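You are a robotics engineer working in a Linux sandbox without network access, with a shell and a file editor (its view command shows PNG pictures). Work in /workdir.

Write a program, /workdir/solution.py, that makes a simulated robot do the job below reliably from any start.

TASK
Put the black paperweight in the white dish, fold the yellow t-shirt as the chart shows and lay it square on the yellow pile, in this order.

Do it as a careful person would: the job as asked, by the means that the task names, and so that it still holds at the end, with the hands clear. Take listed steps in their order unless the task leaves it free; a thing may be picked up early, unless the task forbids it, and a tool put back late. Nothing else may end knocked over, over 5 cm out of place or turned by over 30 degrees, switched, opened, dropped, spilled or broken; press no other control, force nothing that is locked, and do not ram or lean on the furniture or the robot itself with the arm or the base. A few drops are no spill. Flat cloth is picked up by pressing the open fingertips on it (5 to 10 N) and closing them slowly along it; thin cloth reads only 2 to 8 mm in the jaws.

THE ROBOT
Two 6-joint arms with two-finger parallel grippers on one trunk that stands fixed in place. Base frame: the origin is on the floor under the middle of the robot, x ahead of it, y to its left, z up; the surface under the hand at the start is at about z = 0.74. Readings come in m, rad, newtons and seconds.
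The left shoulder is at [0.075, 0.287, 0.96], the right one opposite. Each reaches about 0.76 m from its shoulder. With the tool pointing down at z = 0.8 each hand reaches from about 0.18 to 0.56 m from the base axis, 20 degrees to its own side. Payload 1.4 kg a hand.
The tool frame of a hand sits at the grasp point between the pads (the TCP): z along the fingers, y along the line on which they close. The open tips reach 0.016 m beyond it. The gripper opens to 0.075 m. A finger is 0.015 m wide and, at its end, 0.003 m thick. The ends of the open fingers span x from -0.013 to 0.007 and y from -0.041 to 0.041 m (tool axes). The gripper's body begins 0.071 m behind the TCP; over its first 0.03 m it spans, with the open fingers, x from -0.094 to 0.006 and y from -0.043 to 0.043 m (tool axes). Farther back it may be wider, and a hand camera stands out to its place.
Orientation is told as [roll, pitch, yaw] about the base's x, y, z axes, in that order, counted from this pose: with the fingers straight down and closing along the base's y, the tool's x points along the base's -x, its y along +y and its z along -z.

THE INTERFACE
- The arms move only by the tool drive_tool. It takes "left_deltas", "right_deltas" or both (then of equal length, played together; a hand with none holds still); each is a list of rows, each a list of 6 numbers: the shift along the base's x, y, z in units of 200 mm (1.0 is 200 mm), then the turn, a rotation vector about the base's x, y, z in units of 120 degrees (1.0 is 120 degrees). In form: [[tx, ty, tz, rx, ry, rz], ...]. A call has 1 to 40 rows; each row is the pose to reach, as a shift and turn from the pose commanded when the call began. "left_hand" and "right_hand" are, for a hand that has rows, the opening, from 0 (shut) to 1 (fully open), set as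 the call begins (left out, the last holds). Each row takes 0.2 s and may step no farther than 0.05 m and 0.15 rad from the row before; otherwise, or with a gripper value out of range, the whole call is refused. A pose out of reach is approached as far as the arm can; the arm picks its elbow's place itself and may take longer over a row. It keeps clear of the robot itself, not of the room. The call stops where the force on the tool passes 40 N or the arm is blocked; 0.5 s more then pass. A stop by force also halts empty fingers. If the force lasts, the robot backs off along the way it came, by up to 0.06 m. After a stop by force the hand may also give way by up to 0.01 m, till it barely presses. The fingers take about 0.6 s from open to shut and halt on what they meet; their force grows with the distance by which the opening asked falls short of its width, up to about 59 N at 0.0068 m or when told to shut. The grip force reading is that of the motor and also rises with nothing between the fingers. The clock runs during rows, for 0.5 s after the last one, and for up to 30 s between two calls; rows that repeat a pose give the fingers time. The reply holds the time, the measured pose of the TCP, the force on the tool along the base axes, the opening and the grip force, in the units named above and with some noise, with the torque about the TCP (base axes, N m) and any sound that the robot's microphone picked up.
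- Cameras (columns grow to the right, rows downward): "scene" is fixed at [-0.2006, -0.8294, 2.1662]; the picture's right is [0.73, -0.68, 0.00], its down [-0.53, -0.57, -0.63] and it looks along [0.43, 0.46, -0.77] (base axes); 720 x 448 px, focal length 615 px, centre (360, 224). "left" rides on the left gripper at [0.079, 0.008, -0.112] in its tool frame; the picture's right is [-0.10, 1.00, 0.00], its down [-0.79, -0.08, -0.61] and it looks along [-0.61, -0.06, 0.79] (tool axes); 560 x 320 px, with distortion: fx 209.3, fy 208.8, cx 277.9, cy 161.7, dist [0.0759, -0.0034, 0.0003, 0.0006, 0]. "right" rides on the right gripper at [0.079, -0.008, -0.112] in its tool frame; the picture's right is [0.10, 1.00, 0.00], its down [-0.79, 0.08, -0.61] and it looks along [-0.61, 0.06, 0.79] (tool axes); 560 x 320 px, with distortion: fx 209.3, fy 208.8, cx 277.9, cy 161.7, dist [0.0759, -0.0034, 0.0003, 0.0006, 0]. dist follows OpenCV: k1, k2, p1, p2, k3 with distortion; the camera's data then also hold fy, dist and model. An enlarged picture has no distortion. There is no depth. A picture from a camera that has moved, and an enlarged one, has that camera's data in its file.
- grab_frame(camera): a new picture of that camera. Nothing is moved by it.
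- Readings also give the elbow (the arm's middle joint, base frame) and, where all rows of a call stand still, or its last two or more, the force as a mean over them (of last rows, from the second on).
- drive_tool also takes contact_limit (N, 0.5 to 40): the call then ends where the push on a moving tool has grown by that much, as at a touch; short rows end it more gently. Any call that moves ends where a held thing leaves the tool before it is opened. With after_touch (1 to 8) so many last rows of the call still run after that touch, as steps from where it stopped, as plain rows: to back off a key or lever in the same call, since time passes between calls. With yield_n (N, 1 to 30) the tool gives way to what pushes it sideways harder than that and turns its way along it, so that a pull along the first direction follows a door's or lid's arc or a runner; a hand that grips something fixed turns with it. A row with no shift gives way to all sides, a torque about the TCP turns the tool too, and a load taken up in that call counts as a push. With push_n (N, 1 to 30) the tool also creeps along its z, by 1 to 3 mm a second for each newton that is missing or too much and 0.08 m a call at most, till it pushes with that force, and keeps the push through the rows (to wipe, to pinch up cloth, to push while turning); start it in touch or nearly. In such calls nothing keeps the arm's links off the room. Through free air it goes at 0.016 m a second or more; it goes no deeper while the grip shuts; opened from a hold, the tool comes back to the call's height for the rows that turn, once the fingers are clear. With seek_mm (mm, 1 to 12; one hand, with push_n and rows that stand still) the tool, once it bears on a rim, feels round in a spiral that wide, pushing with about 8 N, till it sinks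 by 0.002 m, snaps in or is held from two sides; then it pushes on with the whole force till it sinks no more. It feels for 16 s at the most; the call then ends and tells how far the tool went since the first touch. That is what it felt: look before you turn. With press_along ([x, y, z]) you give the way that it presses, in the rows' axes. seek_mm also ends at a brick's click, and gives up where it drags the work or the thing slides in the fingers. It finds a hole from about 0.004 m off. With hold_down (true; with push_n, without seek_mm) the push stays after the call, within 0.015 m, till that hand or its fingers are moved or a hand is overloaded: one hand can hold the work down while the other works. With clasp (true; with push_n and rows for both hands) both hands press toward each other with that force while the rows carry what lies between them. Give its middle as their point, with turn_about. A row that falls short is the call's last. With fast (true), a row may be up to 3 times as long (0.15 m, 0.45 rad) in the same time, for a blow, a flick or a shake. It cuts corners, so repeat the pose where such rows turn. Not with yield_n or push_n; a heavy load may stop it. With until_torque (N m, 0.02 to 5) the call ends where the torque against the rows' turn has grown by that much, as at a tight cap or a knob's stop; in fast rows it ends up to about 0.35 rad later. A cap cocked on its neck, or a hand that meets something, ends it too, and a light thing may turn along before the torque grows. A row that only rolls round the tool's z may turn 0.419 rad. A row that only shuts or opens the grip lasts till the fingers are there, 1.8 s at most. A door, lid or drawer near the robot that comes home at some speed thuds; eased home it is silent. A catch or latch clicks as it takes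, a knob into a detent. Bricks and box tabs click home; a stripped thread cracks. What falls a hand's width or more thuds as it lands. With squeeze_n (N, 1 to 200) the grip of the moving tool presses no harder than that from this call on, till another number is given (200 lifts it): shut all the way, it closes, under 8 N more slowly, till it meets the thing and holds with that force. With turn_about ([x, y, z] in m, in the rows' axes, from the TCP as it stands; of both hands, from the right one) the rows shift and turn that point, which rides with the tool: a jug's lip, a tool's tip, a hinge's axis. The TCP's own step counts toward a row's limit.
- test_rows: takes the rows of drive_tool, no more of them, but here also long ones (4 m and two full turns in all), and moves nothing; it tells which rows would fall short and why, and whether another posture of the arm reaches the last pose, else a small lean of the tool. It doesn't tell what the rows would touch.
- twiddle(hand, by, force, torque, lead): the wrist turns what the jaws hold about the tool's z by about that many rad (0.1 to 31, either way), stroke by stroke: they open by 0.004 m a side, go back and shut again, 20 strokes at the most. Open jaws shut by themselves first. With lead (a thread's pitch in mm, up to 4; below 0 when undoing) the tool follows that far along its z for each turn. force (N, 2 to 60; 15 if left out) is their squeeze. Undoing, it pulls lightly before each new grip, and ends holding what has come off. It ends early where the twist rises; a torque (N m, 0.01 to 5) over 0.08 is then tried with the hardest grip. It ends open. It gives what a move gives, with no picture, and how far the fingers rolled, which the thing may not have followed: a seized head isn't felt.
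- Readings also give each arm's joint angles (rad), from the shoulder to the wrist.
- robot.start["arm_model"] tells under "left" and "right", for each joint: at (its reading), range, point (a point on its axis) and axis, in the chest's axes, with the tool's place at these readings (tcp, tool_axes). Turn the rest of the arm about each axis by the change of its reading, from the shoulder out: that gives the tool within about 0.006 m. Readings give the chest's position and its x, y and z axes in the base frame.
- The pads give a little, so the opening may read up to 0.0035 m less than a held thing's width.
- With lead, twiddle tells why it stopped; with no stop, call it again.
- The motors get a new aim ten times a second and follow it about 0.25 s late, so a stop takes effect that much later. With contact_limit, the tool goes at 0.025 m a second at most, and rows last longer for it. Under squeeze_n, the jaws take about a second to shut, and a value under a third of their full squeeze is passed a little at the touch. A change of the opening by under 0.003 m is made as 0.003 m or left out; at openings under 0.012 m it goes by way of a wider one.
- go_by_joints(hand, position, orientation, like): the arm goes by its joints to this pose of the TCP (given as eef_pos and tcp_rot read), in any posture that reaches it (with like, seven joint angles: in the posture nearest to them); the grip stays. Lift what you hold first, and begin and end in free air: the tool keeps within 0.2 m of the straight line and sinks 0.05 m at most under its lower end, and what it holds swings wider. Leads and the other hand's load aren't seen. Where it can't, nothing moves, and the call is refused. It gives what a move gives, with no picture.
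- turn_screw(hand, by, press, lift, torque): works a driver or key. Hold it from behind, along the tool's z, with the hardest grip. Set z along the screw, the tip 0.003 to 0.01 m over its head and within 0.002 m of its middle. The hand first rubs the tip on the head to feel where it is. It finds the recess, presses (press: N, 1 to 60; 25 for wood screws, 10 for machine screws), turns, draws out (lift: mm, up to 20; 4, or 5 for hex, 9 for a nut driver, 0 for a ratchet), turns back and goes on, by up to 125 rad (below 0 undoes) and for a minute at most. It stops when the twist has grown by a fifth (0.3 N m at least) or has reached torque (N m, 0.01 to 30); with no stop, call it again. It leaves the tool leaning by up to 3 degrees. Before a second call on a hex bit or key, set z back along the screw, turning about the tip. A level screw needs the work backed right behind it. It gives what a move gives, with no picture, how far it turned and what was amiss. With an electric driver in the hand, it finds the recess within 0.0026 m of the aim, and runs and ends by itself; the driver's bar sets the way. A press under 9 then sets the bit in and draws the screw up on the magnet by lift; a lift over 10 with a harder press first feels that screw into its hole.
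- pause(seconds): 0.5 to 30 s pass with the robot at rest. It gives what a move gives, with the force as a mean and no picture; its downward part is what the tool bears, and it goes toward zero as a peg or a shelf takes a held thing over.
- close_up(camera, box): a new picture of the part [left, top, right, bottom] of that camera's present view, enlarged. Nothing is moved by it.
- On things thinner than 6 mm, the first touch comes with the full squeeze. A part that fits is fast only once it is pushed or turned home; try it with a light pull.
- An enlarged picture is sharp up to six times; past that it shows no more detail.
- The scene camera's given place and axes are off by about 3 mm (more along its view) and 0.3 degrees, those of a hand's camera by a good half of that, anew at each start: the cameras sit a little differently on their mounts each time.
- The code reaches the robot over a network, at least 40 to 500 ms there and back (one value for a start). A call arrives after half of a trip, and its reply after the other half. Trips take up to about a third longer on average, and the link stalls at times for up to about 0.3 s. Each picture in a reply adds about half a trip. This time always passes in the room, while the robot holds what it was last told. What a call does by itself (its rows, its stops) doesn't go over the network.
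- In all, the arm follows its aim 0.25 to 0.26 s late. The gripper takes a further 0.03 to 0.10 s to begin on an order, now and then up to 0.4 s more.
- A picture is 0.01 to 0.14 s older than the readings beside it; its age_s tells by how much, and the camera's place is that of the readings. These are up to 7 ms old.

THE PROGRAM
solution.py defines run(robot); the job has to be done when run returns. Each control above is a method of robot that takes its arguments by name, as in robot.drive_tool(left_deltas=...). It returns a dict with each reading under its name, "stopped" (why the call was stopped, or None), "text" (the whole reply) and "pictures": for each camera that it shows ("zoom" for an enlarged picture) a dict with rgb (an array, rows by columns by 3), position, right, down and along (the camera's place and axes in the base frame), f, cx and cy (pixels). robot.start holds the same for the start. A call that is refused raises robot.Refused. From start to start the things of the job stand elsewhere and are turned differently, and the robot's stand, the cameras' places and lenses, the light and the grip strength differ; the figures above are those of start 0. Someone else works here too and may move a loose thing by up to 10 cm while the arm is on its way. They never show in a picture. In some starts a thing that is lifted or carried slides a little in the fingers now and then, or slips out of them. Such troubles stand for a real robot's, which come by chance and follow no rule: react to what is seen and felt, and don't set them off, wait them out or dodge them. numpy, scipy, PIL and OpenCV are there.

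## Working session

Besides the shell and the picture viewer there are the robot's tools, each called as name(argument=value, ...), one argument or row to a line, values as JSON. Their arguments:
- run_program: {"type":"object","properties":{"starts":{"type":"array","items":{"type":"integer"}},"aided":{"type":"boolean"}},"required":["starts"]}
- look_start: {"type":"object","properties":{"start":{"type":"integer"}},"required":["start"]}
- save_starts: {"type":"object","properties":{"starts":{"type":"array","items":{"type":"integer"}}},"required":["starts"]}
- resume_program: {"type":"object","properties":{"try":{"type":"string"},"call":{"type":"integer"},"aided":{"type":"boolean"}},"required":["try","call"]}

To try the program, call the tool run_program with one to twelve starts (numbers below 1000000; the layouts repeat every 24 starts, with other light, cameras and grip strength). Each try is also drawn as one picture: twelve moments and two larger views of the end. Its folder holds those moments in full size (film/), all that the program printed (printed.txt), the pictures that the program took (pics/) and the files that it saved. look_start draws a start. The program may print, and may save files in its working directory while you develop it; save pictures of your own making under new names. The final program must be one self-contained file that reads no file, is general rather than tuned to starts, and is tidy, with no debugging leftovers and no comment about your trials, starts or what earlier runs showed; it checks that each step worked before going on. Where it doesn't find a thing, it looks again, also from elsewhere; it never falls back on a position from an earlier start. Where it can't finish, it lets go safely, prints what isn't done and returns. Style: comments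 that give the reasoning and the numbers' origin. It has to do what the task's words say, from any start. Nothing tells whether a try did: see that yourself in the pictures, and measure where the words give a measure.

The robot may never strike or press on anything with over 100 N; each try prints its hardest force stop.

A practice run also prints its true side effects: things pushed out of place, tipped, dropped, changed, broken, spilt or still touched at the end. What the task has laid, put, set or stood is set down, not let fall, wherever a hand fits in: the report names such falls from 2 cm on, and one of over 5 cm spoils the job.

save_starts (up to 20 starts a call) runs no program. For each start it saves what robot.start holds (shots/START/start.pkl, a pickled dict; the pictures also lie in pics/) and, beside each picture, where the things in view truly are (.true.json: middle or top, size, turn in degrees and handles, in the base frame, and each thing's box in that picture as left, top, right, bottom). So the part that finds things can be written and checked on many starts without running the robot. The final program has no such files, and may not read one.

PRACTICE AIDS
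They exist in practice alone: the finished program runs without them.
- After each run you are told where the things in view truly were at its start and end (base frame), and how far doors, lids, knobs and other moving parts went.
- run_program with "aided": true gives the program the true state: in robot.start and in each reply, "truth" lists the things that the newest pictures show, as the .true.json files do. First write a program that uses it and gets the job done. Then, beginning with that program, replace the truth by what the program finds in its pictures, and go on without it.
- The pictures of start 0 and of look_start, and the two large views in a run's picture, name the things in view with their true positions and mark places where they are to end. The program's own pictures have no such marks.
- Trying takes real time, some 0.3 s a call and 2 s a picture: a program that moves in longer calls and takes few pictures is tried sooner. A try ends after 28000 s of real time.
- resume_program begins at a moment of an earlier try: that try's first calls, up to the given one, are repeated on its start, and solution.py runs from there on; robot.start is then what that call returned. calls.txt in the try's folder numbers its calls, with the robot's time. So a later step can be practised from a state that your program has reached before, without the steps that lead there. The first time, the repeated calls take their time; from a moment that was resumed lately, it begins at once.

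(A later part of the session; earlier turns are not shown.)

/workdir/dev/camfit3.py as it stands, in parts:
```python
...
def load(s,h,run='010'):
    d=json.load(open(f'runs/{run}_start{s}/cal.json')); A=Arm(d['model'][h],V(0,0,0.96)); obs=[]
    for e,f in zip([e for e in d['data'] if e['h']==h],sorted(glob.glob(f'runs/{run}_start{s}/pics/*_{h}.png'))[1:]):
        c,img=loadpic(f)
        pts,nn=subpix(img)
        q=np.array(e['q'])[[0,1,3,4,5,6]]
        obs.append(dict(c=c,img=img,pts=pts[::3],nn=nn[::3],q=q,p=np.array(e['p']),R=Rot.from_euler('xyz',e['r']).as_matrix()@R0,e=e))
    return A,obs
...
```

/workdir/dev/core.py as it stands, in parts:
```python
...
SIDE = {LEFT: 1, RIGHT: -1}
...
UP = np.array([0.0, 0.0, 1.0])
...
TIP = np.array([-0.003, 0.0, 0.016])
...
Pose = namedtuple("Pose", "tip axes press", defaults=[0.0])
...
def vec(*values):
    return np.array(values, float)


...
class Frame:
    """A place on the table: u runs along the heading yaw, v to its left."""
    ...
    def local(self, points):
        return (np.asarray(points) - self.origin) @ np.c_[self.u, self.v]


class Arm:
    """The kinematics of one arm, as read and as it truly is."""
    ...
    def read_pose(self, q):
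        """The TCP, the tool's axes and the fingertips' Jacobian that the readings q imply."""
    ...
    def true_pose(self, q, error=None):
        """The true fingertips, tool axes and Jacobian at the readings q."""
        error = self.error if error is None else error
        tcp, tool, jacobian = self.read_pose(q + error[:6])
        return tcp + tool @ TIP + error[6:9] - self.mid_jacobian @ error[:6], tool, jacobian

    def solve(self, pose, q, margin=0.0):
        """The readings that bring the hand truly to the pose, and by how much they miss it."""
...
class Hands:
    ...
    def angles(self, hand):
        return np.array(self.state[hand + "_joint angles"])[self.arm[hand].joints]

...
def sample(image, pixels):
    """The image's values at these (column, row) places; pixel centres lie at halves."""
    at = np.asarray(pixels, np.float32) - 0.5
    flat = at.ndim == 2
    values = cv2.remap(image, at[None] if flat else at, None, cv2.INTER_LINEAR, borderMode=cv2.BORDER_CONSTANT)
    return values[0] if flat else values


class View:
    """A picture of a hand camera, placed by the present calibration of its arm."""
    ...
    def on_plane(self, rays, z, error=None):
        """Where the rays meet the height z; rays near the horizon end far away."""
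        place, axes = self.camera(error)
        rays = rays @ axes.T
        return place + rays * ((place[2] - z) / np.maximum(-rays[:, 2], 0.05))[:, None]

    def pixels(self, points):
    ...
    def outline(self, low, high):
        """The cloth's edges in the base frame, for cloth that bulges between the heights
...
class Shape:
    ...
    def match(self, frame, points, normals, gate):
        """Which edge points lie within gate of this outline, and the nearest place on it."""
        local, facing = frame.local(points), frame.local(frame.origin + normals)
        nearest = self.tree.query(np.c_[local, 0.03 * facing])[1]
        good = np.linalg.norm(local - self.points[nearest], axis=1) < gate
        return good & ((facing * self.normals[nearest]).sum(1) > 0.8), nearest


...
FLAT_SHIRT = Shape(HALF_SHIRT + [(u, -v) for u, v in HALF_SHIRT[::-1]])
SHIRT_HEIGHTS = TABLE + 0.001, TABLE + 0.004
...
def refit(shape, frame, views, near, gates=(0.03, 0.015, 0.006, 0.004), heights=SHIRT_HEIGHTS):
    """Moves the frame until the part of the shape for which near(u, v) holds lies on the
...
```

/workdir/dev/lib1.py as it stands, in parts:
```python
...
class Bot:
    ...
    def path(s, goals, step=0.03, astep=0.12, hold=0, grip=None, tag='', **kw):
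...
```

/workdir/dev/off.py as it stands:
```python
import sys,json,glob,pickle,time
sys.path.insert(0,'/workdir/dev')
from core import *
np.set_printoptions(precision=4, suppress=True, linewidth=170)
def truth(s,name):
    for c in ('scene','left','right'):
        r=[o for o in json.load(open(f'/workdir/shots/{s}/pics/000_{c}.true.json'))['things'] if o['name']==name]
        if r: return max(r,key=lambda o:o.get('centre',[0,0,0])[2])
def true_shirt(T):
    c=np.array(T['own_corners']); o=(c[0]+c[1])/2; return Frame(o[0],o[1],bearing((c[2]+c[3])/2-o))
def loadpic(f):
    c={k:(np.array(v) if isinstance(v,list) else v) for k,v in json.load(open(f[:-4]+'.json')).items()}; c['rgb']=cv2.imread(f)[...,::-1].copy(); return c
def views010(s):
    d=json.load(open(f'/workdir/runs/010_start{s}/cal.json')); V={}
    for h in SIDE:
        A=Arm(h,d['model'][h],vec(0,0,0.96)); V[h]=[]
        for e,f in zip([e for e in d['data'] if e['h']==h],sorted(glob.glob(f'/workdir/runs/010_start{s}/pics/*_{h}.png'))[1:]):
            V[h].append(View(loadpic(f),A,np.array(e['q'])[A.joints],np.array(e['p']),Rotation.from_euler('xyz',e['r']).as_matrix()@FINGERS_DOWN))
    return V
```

View /tmp/sheet.png

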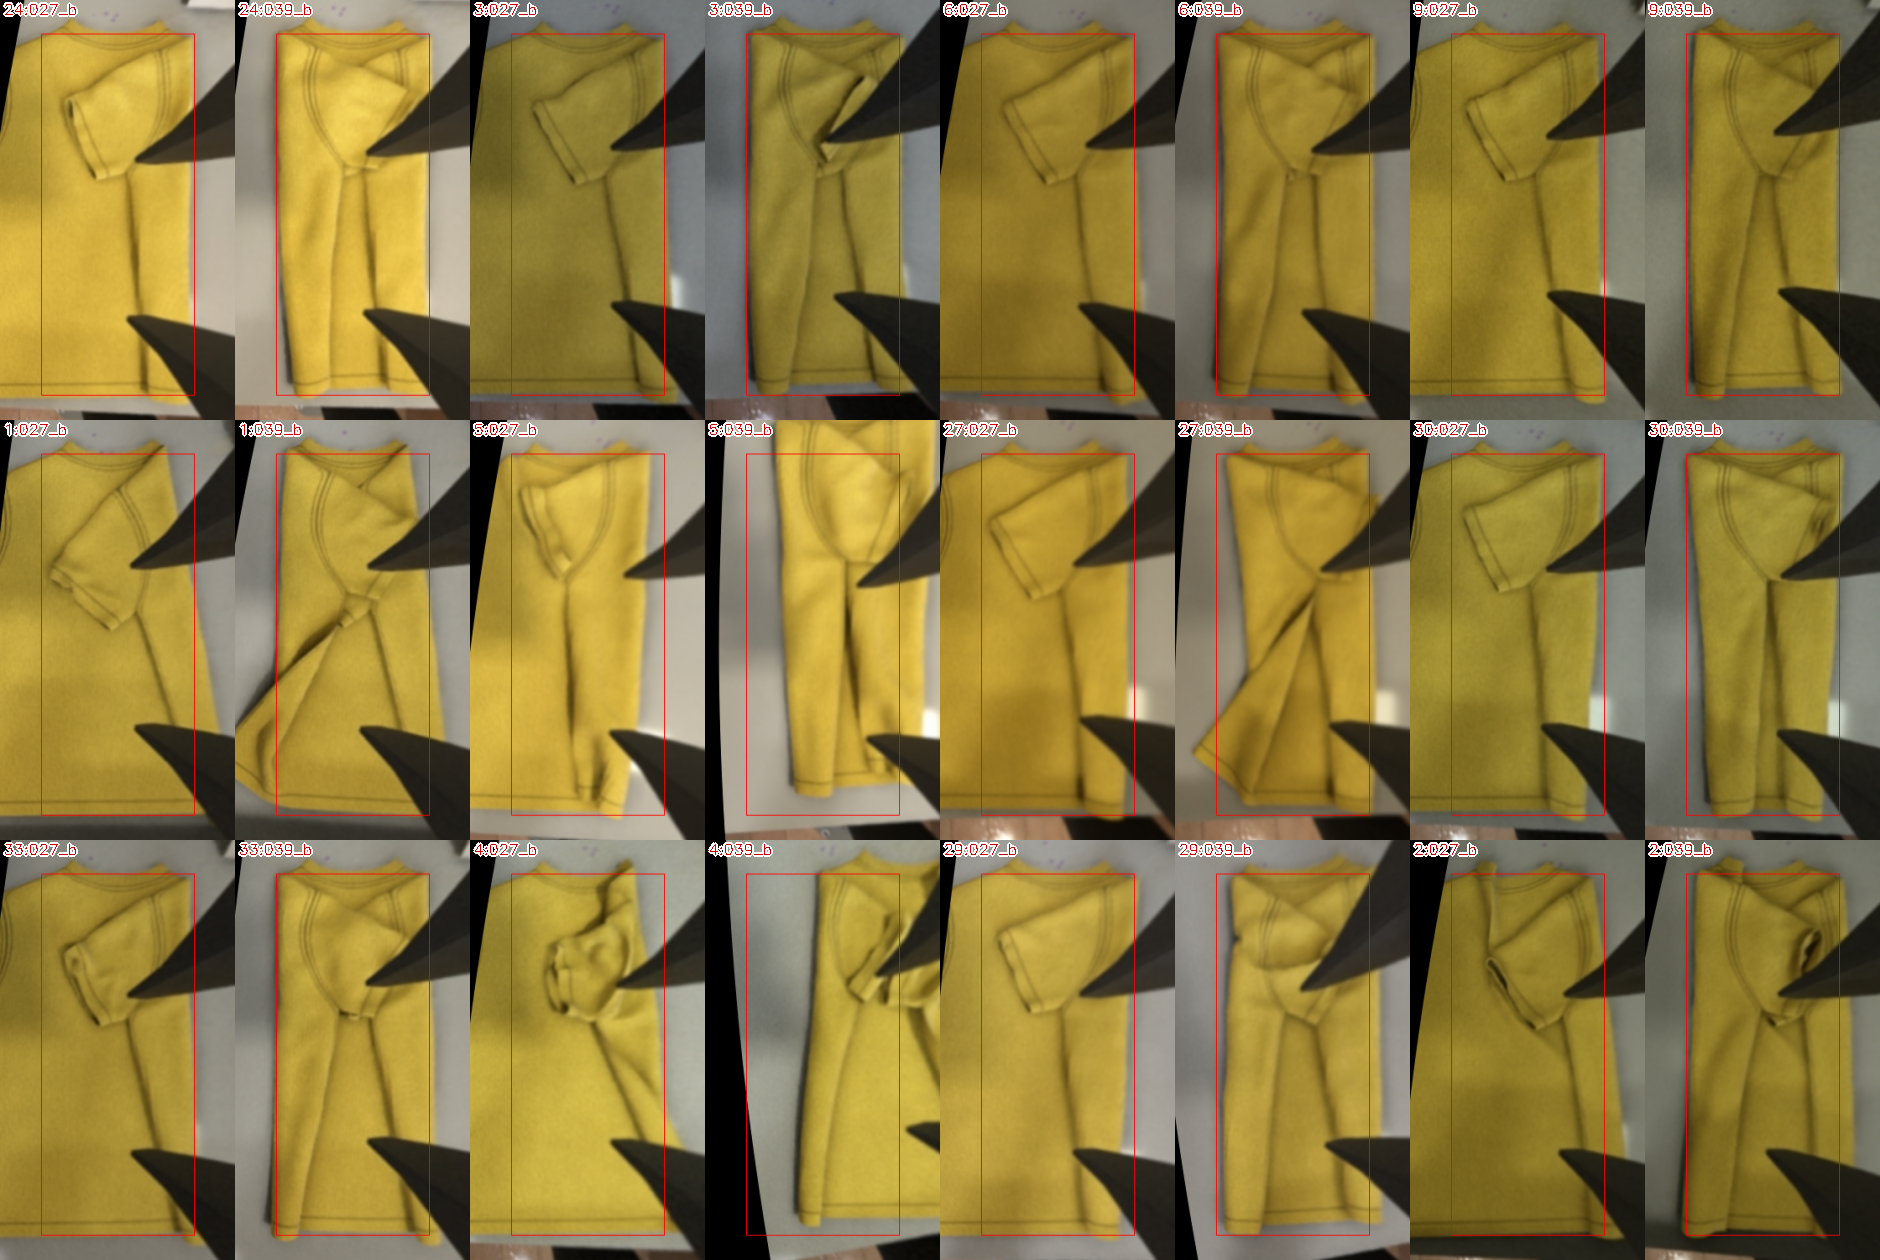

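```bash
cd /workdir; cut -c1-190 runs/028_start29/log.txt | sed -n 3,30p; grep -n moved runs/028_*/log.txt; grep " T " runs/028_start1/log.txt; python3 - <<'E'
import cv2,glob,numpy as np
ims=[]
for s in (1,5,29):
    fs=sorted(glob.glob(f'/workdir/runs/028_start{s}/pics/*_left.png')); print(fs[5]); ims.append(cv2.imread(fs[5]))
cv2.imwrite('/tmp/sheet.png',np.hstack(ims))
E
```

```text
sleeve 0.92 [-0. -5.] 1.4
[16] hover    t=26 w=36 l [ 0.564 -0.069  0.767] e=[-7  4 -8] 2d F=[-5  3  0] o=30.2
[17] low      t=27 w=38 l [ 0.594 -0.088  0.752] e=[-1 -1 -7] 1d F=[-1  1  1] o=30.2
   !![18] stopped in row 4 (left hand): the arm was blocked; the commanded pose is now the measured one
[18] press    t=29 w=53 l [ 0.598 -0.09   0.753] e=[0 0 0] 0d F=[ 4 -3  2] o=30.2
   !![19] stopped in row 3 (left hand): the arm was blocked; the commanded pose is now the measured one
   !![20] stopped in row 5 (left hand): the arm was blocked; the commanded pose is now the measured one
[20] pinch    t=32 w=97 l [ 0.602 -0.088  0.753] e=[0 0 0] 0d F=[ 3 -3  1] o=2.7
[21] over     t=39 w=163 l [0.616 0.178 0.748] e=[-5  4 -9] 2d F=[-7  2  1] o=2.7
S [ 2.558  -3.0722] -0.1 1.0
   T sleeve [[23, -58], [1, 164], [348, 251], [357, 66], [433, -2]] 0.768
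PROFILE -1 [-72.  nan -73. -77. -80. -81.  nan -90. -93.]
sleeve 0.7 [6. 1.] 0.6
[30] hover    t=54 w=208 l [0.601 0.372 0.78 ] e=[-2  3 -1] 2d F=[-2 -1  1] o=31.1
[31] low      t=55 w=210 l [0.604 0.377 0.743] e=[-12  -1 -13] 3d F=[-4 -1  0] o=31.1
[32] press    t=57 w=219 l [0.615 0.38  0.748] e=[-1  2  4] 1d F=[-5 -1 11] o=31.0
[34] pinch    t=60 w=251 l [0.625 0.372 0.731] e=[  1   7 -13] 1d F=[3 1 7] o=3.3
[35] over     t=66 w=297 l [0.629 0.116 0.762] e=[-3  8  0] 2d F=[-4  2  2] o=3.3
   T sleeve [[22, -44], [19, 88], [315, -83], [362, 27], [429, -35]] 0.768
PROFILE 1 [81. 82. 82. 83. 79. 79. 76. 68. 73.] [185.  nan  nan 187. 181. 180. 177.  nan  nan]
runs/028_start1/log.txt:4:moved
runs/028_start5/log.txt:4:moved
   T sleeve [[-5, -104], [2, 164], [348, 248], [290, 75], [431, 2]] 0.761
   T sleeve [[2, -100], [52, 157], [349, -57], [291, 82], [434, 21]] 0.77
/workdir/runs/028_start1/pics/018_left.png
/workdir/runs/028_start5/pics/018_left.png
/workdir/runs/028_start29/pics/018_left.png
```

View /tmp/sheet.png

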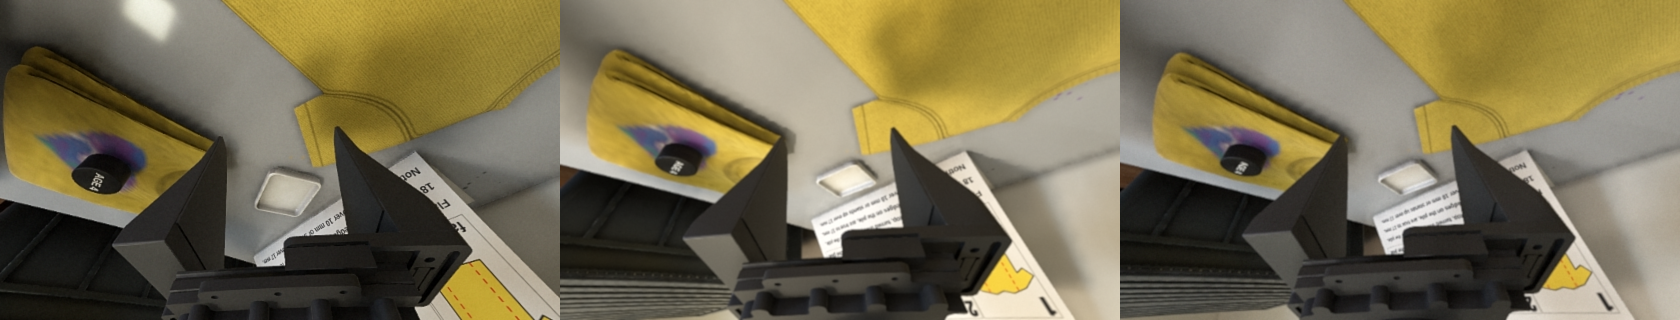

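```bash
cd /workdir; cat >> dev/off.py <<'E'
def run_arms(d):
    c=json.load(open(f'{d}/cal.json')); A={h:Arm(h,c['model'][h],vec(0,0,0.96)) for h in SIDE}; return A,c
def view_from(d,f,h=None):
    """rebuild a View of a saved picture of run d"""
    h=h or f[:-4].split('_')[-1]; s=int(d.split('start')[-1]); A,c=run_arms(d); arm=A[h]
    p0=loadpic(f'{d}/pics/000_{h}.png'); pic=loadpic(f)
    tcp0,tool0,_=arm.read_pose(arm.zero); R=lambda p:np.c_[p['right'],p['down'],p['along']]
    tool=Rotation.from_matrix(R(pic)@(tool0.T@R(p0)).T).as_matrix(); tcp=pic['position']-tool@tool0.T@(p0['position']-tcp0)
    q,m=arm.solve(Pose(tcp+tool@TIP,tool),arm.mid); arm.error=np.array(c['error'][h])
    return View(pic,arm,q,tcp,tool),Frame(*c['S'])
def show_edges(w,F,shape=None,u=(-0.05,0.5),v=(-0.32,0.32),z=0.003,heights=SHIRT_HEIGHTS,extra=()):
    U,W=np.meshgrid(np.arange(u[1],u[0],-0.001),np.arange(v[1],v[0],-0.001),indexing='ij')
    im=np.clip(sample(w.rgb,w.pixels(F.origin+U[...,None]*F.u+W[...,None]*F.v+z*UP)),0,255).astype(np.uint8)[...,::-1].copy()
    px=lambda L:np.c_[(v[1]-L[:,1])*1e3,(u[1]-L[:,0])*1e3].round().astype(np.int32)
    if shape is not None: cv2.polylines(im,[px(shape.corners)],True,(0,0,255),1)
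    for G in extra: cv2.polylines(im,[px(F.local(np.array([G(*c) for c in shape.corners])))],True,(0,160,0),1)
    p,n,_=w.outline(*heights)
    for a,b_ in zip(px(F.local(p)),px(F.local(p+0.006*n))): cv2.line(im,tuple(map(int,a)),tuple(map(int,b_)),(255,0,0),1)
    return im
E
cat > /tmp/t.py <<'E'
import sys; sys.path.insert(0,'/workdir/dev')
from off import *
ims=[]
for s in (1,5):
    d=f'/workdir/runs/028_start{s}'; w,S=view_from(d,d+'/pics/018_left.png'); sg=-1
    near=lambda u,v:(sg*v>0.172)|((sg*v>0)&(u>0.35))
    for g in ((0.03,),(0.03,0.015),(0.03,0.015,0.006,0.004),(0.015,0.006,0.004)):
        A,n=refit(FLAT_SHIRT,S,[w],near,gates=g); print(s,g,S.local(A(0.31,-0.23))-[0.31,-0.23],A.yaw-S.yaw,n)
    A,n=refit(FLAT_SHIRT,S,[w],near)
    ims.append(show_edges(w,S,FLAT_SHIRT,u=(0.05,0.55),v=(-0.42,0.15),extra=[A]))
cv2.imwrite('/tmp/sheet.png',np.hstack(ims))
E
python3 /tmp/t.py
```

```text
1 (0.03,) [ 0.0156 -0.0212] -2.3505824624321714 0.6150234741784038
1 (0.03, 0.015) [ 0.0181 -0.0241] -1.5249982176102268 0.784037558685446
1 (0.03, 0.015, 0.006, 0.004) [ 0.015 -0.023] -2.5805585644438627 0.7370892018779343
1 (0.015, 0.006, 0.004) [-0.0064 -0.0089] -0.43265067069409247 0.215962441314554
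5 (0.03,) [-0.0251  0.0136] -0.9411400623550821 0.3004694835680751
5 (0.03, 0.015) [-0.0256  0.0156] 1.8633010037482105 0.3380281690140845
5 (0.03, 0.015, 0.006, 0.004) [-0.0244  0.014 ] 0.6835765949405952 0.3004694835680751
5 (0.015, 0.006, 0.004) [-0.0005 -0.0011] 0.11514658043909558 0.16901408450704225
```

View /tmp/sheet.png

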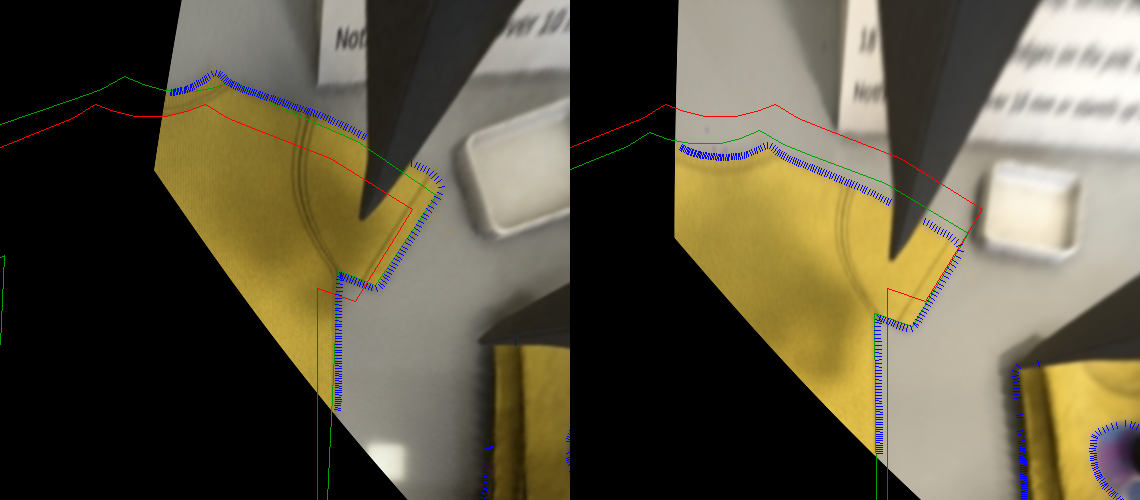

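```bash
cd /workdir; cat > /tmp/t.py <<'E'
import sys; sys.path.insert(0,'/workdir/dev')
from off import *
def fit1(w,S,near=lambda u,v:u>-1):
    e0=w.arm.error.copy(); x=np.zeros(6)
    for gate in (0.06,0.04,0.02,0.01,0.005):
        w.arm.error=e0+np.r_[x,np.zeros(6)]; w.arm.error[6:9]+=w.arm.mid_jacobian@x
        p,n,px=w.outline(*SHIRT_HEIGHTS); good,k=FLAT_SHIRT.match(S,p,n,gate+2*px); good&=near(*FLAT_SHIRT.points[k].T)
        def f(x):
            e=e0+np.r_[x,np.zeros(6)]; e[6:9]+=w.arm.mid_jacobian@x
            off=((S.local(w.on_plane(w.edge_rays[good],p[good,2],e))-FLAT_SHIRT.points[k[good]])*FLAT_SHIRT.normals[k[good]]).sum(1)
            return np.r_[off/(4*np.hypot(px[good],0.001))/(1+(3*off/gate)**2)**0.25,x/np.radians([0.5,0.5,0.5,3,3,3])]
        x=least_squares(f,x,x_scale=0.01,max_nfev=5).x
    w.arm.error=e0; return np.degrees(x).round(1),good.sum()
if __name__=='__main__':
  for s in (1,5,29,24,3,2,4):
    d=f'/workdir/runs/028_start{s}'; fs=sorted(glob.glob(d+'/pics/*_left.png'))[1:6]
    for f in fs:
        w,S=view_from(d,f); print(s,f[-12:-9],'age',json.load(open(f[:-4]+'.json')).get('age_s'),'tilt',np.degrees(np.arccos(-w.arm.true_pose(w.angles)[1][2,2])).round(),'q',w.angles.round(2),*fit1(w,S))
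    print('   err',np.degrees(w.arm.error[:6]).round(1),(w.arm.error[6:]*1e3).round(1))
E
python3 /tmp/t.py; sed -n 14,18p runs/028_start1/calls.txt | cut -c1-300
```

```text
1 002 age 0.048 tilt 4.0 q [ 0.3   0.28  1.6   1.25  1.58 -1.01] [ 0.   0.1  0.1 -0.1  0.1  0. ] 314
1 006 age 0.033 tilt 0.0 q [-0.03  0.63  1.35  1.09  1.55 -0.63] [ 0.   0.   0.   0.3  0.  -0.5] 255
1 009 age 0.022 tilt 5.0 q [-0.07  0.11  1.96  1.08  1.52  0.41] [ 0.2  0.   0.  -0.3  0.2 -0.1] 211
1 013 age 0.025 tilt 10.0 q [ 0.17  0.2   2.22  0.82  1.64 -0.52] [ 0.  -0.2 -0.1  0.3  0.2  0.4] 221
1 018 age 0.021 tilt 7.0 q [0.82 1.06 0.55 1.33 1.55 0.01] [-0.3  0.5  0.3  2.7  0.1  0.3] 196
   err [ 0.8 -0.2 -0.6  4.7  1.1  0.8] [ 1.8  3.7 -1.1 -2.6  0.7  1.4]
5 002 age 0.034 tilt 6.0 q [ 0.29  0.28  1.6   1.26  1.58 -1.01] [ 0.   0.   0.  -0.1 -0.  -0.3] 238
5 006 age 0.037 tilt 10.0 q [-0.05  1.13  0.55  1.44  1.51 -0.64] [-1.  -1.6 -0.9 -4.7 -1.4  0.3] 254
5 009 age 0.032 tilt 5.0 q [-0.07  0.53  1.45  1.32  1.59  0.45] [-0.  -0.1 -0.   0.3  0.  -0.3] 210
5 013 age 0.029 tilt 10.0 q [ 0.11  0.58  1.7   1.11  1.71 -0.55] [-0.   0.   0.   0.1 -0.   0.1] 219
5 018 age 0.019 tilt 11.0 q [ 0.68  1.09  0.55  1.39  1.64 -0.01] [ 0.1 -0.3 -0.2 -3.   1.1 -0.1] 194
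   err [-0.4  0.6  0.1 -5.9 -4.1 -0.4] [  0.1 -10.3   1.6   0.3  -0.1  -2.1]
29 002 age 0.028 tilt 7.0 q [ 0.29  0.29  1.59  1.26  1.57 -1.02] [ 0.  -0.  -0.   0.   0.1 -0.3] 232
29 006 age 0.023 tilt 11.0 q [-0.06  1.13  0.51  1.45  1.5  -0.64] [-0.8 -1.4 -0.8 -4.1 -1.1  0.2] 251
29 009 age 0.02 tilt 6.0 q [-0.06  0.54  1.43  1.34  1.58  0.46] [ 0.1 -0.1 -0.   0.   0.1 -0.3] 207
29 013 age 0.04 tilt 10.0 q [ 0.11  0.6   1.67  1.13  1.72 -0.55] [-0.1 -0.   0.   0.  -0.   0.1] 221
29 018 age 0.042 tilt 16.0 q [ 0.69  0.98  0.72  1.26  1.64 -0.01] [ 0.  -0.   0.   0.2  0.6 -0.2] 192
   err [-0.7  0.7 -0.1 -5.9 -4.1 -0.6] [-0.7 -9.6  1.5 -1.7  0.3 -2.2]
24 002 age 0.079 tilt 2.0 q [ 0.29  0.29  1.59  1.26  1.58 -1.01] [-0.  -0.1 -0.   0.1 -0.  -0.2] 350
24 006 age 0.066 tilt 0.0 q [-0.    0.98  0.75  1.39  1.6  -0.67] [-0.1  0.   0.  -0.1 -0.3 -0.5] 257
24 009 age 0.092 tilt 5.0 q [-0.    0.4   1.62  1.18  1.56  0.41] [ 0.2  0.1  0.  -0.3  0.2 -0.2] 238
24 013 age 0.089 tilt 10.0 q [ 0.19  0.44  1.88  0.95  1.69 -0.58] [-0.1 -0.1 -0.   0.  -0.1  0.2] 261
24 018 age 0.066 tilt 10.0 q [ 0.72  1.02  0.61  1.3   1.6  -0.03] [ 0.   0.   0.  -0.1  0.4  0. ] 199
   err [ 0.1  0.3 -0.4  1.5 -1.4  2.9] [-2.2  0.7 -0.2 -1.6  1.3  0.6]
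3 002 age 0.022 tilt 2.0 q [ 0.29  0.29  1.6   1.25  1.57 -1.01] [ 0.  -0.1 -0.1  0.1 -0.  -0.1] 234
3 006 age 0.035 tilt 1.0 q [-0.1   0.78  1.11  1.23  1.55 -0.62] [ 0.  -0.1 -0.   0.2  0.  -0.3] 248
3 010 age 0.025 tilt 5.0 q [-0.17  0.23  1.85  1.12  1.53  0.45] [ 0.1 -0.   0.  -0.2  0.1  0. ] 206
3 014 age 0.05 tilt 11.0 q [ 0.01  0.31  2.09  0.87  1.65 -0.52] [-0.1 -0.2 -0.   0.1  0.   0.1] 243
3 019 age 0.029 tilt 10.0 q [0.75 0.98 0.7  1.26 1.56 0.04] [ 0.2 -0.1 -0.1  0.3  0.6  0.1] 191
   err [ 0.5  0.5 -0.8  1.9  0.7 -1.1] [ 0.7  2.8  0.8  0.2  1.8 -1.7]
2 002 age 0.114 tilt 2.0 q [ 0.29  0.29  1.59  1.26  1.57 -1.01] [ 0.   0.   0.  -0.1  0.1  0. ] 162
2 006 age 0.105 tilt 1.0 q [-0.05  0.61  1.41  1.13  1.61 -0.63] [-0.1 -0.  -0.1  0.2 -0.1 -0.2] 248
2 009 age 0.102 tilt 4.0 q [-0.12  0.12  1.97  1.13  1.56  0.43] [ 0.1  0.   0.  -0.2  0.1  0. ] 205
2 013 age 0.092 tilt 10.0 q [ 0.11  0.23  2.2   0.88  1.68 -0.51] [-0.1 -0.1 -0.  -0.6 -0.1  0.4] 153
2 018 age 0.111 tilt 8.0 q [0.83 1.03 0.6  1.39 1.6  0.  ] [-0.1  0.1  0.  -0.1  0.5  0.4] 188
   err [-0.3  0.3 -0.4 -0.7 -1.4  0.4] [ 1.8  0.7  0.5  0.3 -1.2 -1.2]
4 002 age 0.117 tilt 2.0 q [ 0.29  0.28  1.59  1.27  1.57 -1.01] [-0.1  0.   0.  -0.1 -0.2 -0.4] 345
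4 006 age 0.132 tilt 1.0 q [ 0.11  0.74  1.2   1.19  1.56 -0.64] [-0.1 -0.   0.   0.1 -0.3 -0.8] 275
4 010 age 0.129 tilt 5.0 q [0.14 0.24 1.83 1.12 1.53 0.44] [ 0.2 -0.1 -0.   0.2  0.   0. ] 288
4 014 age 0.112 tilt 10.0 q [ 0.38  0.32  2.08  0.87  1.65 -0.54] [-0.  -0.  -0.  -0.1 -0.1  0.1] 321
4 019 age 0.116 tilt 10.0 q [0.84 1.   0.65 1.28 1.56 0.01] [0.  0.  0.  0.1 0.7 0. ] 208
   err [ 0.7  0.4 -0.1  1.3  0.8  0.3] [-0.7  2.4  0.8  0.8  2.  -1.6]
14 24.1 s drive_tool
15 24.2 s grab_frame
16 26.5 s drive_tool
17 27.5 s drive_tool
18 28.9 s drive_tool
```

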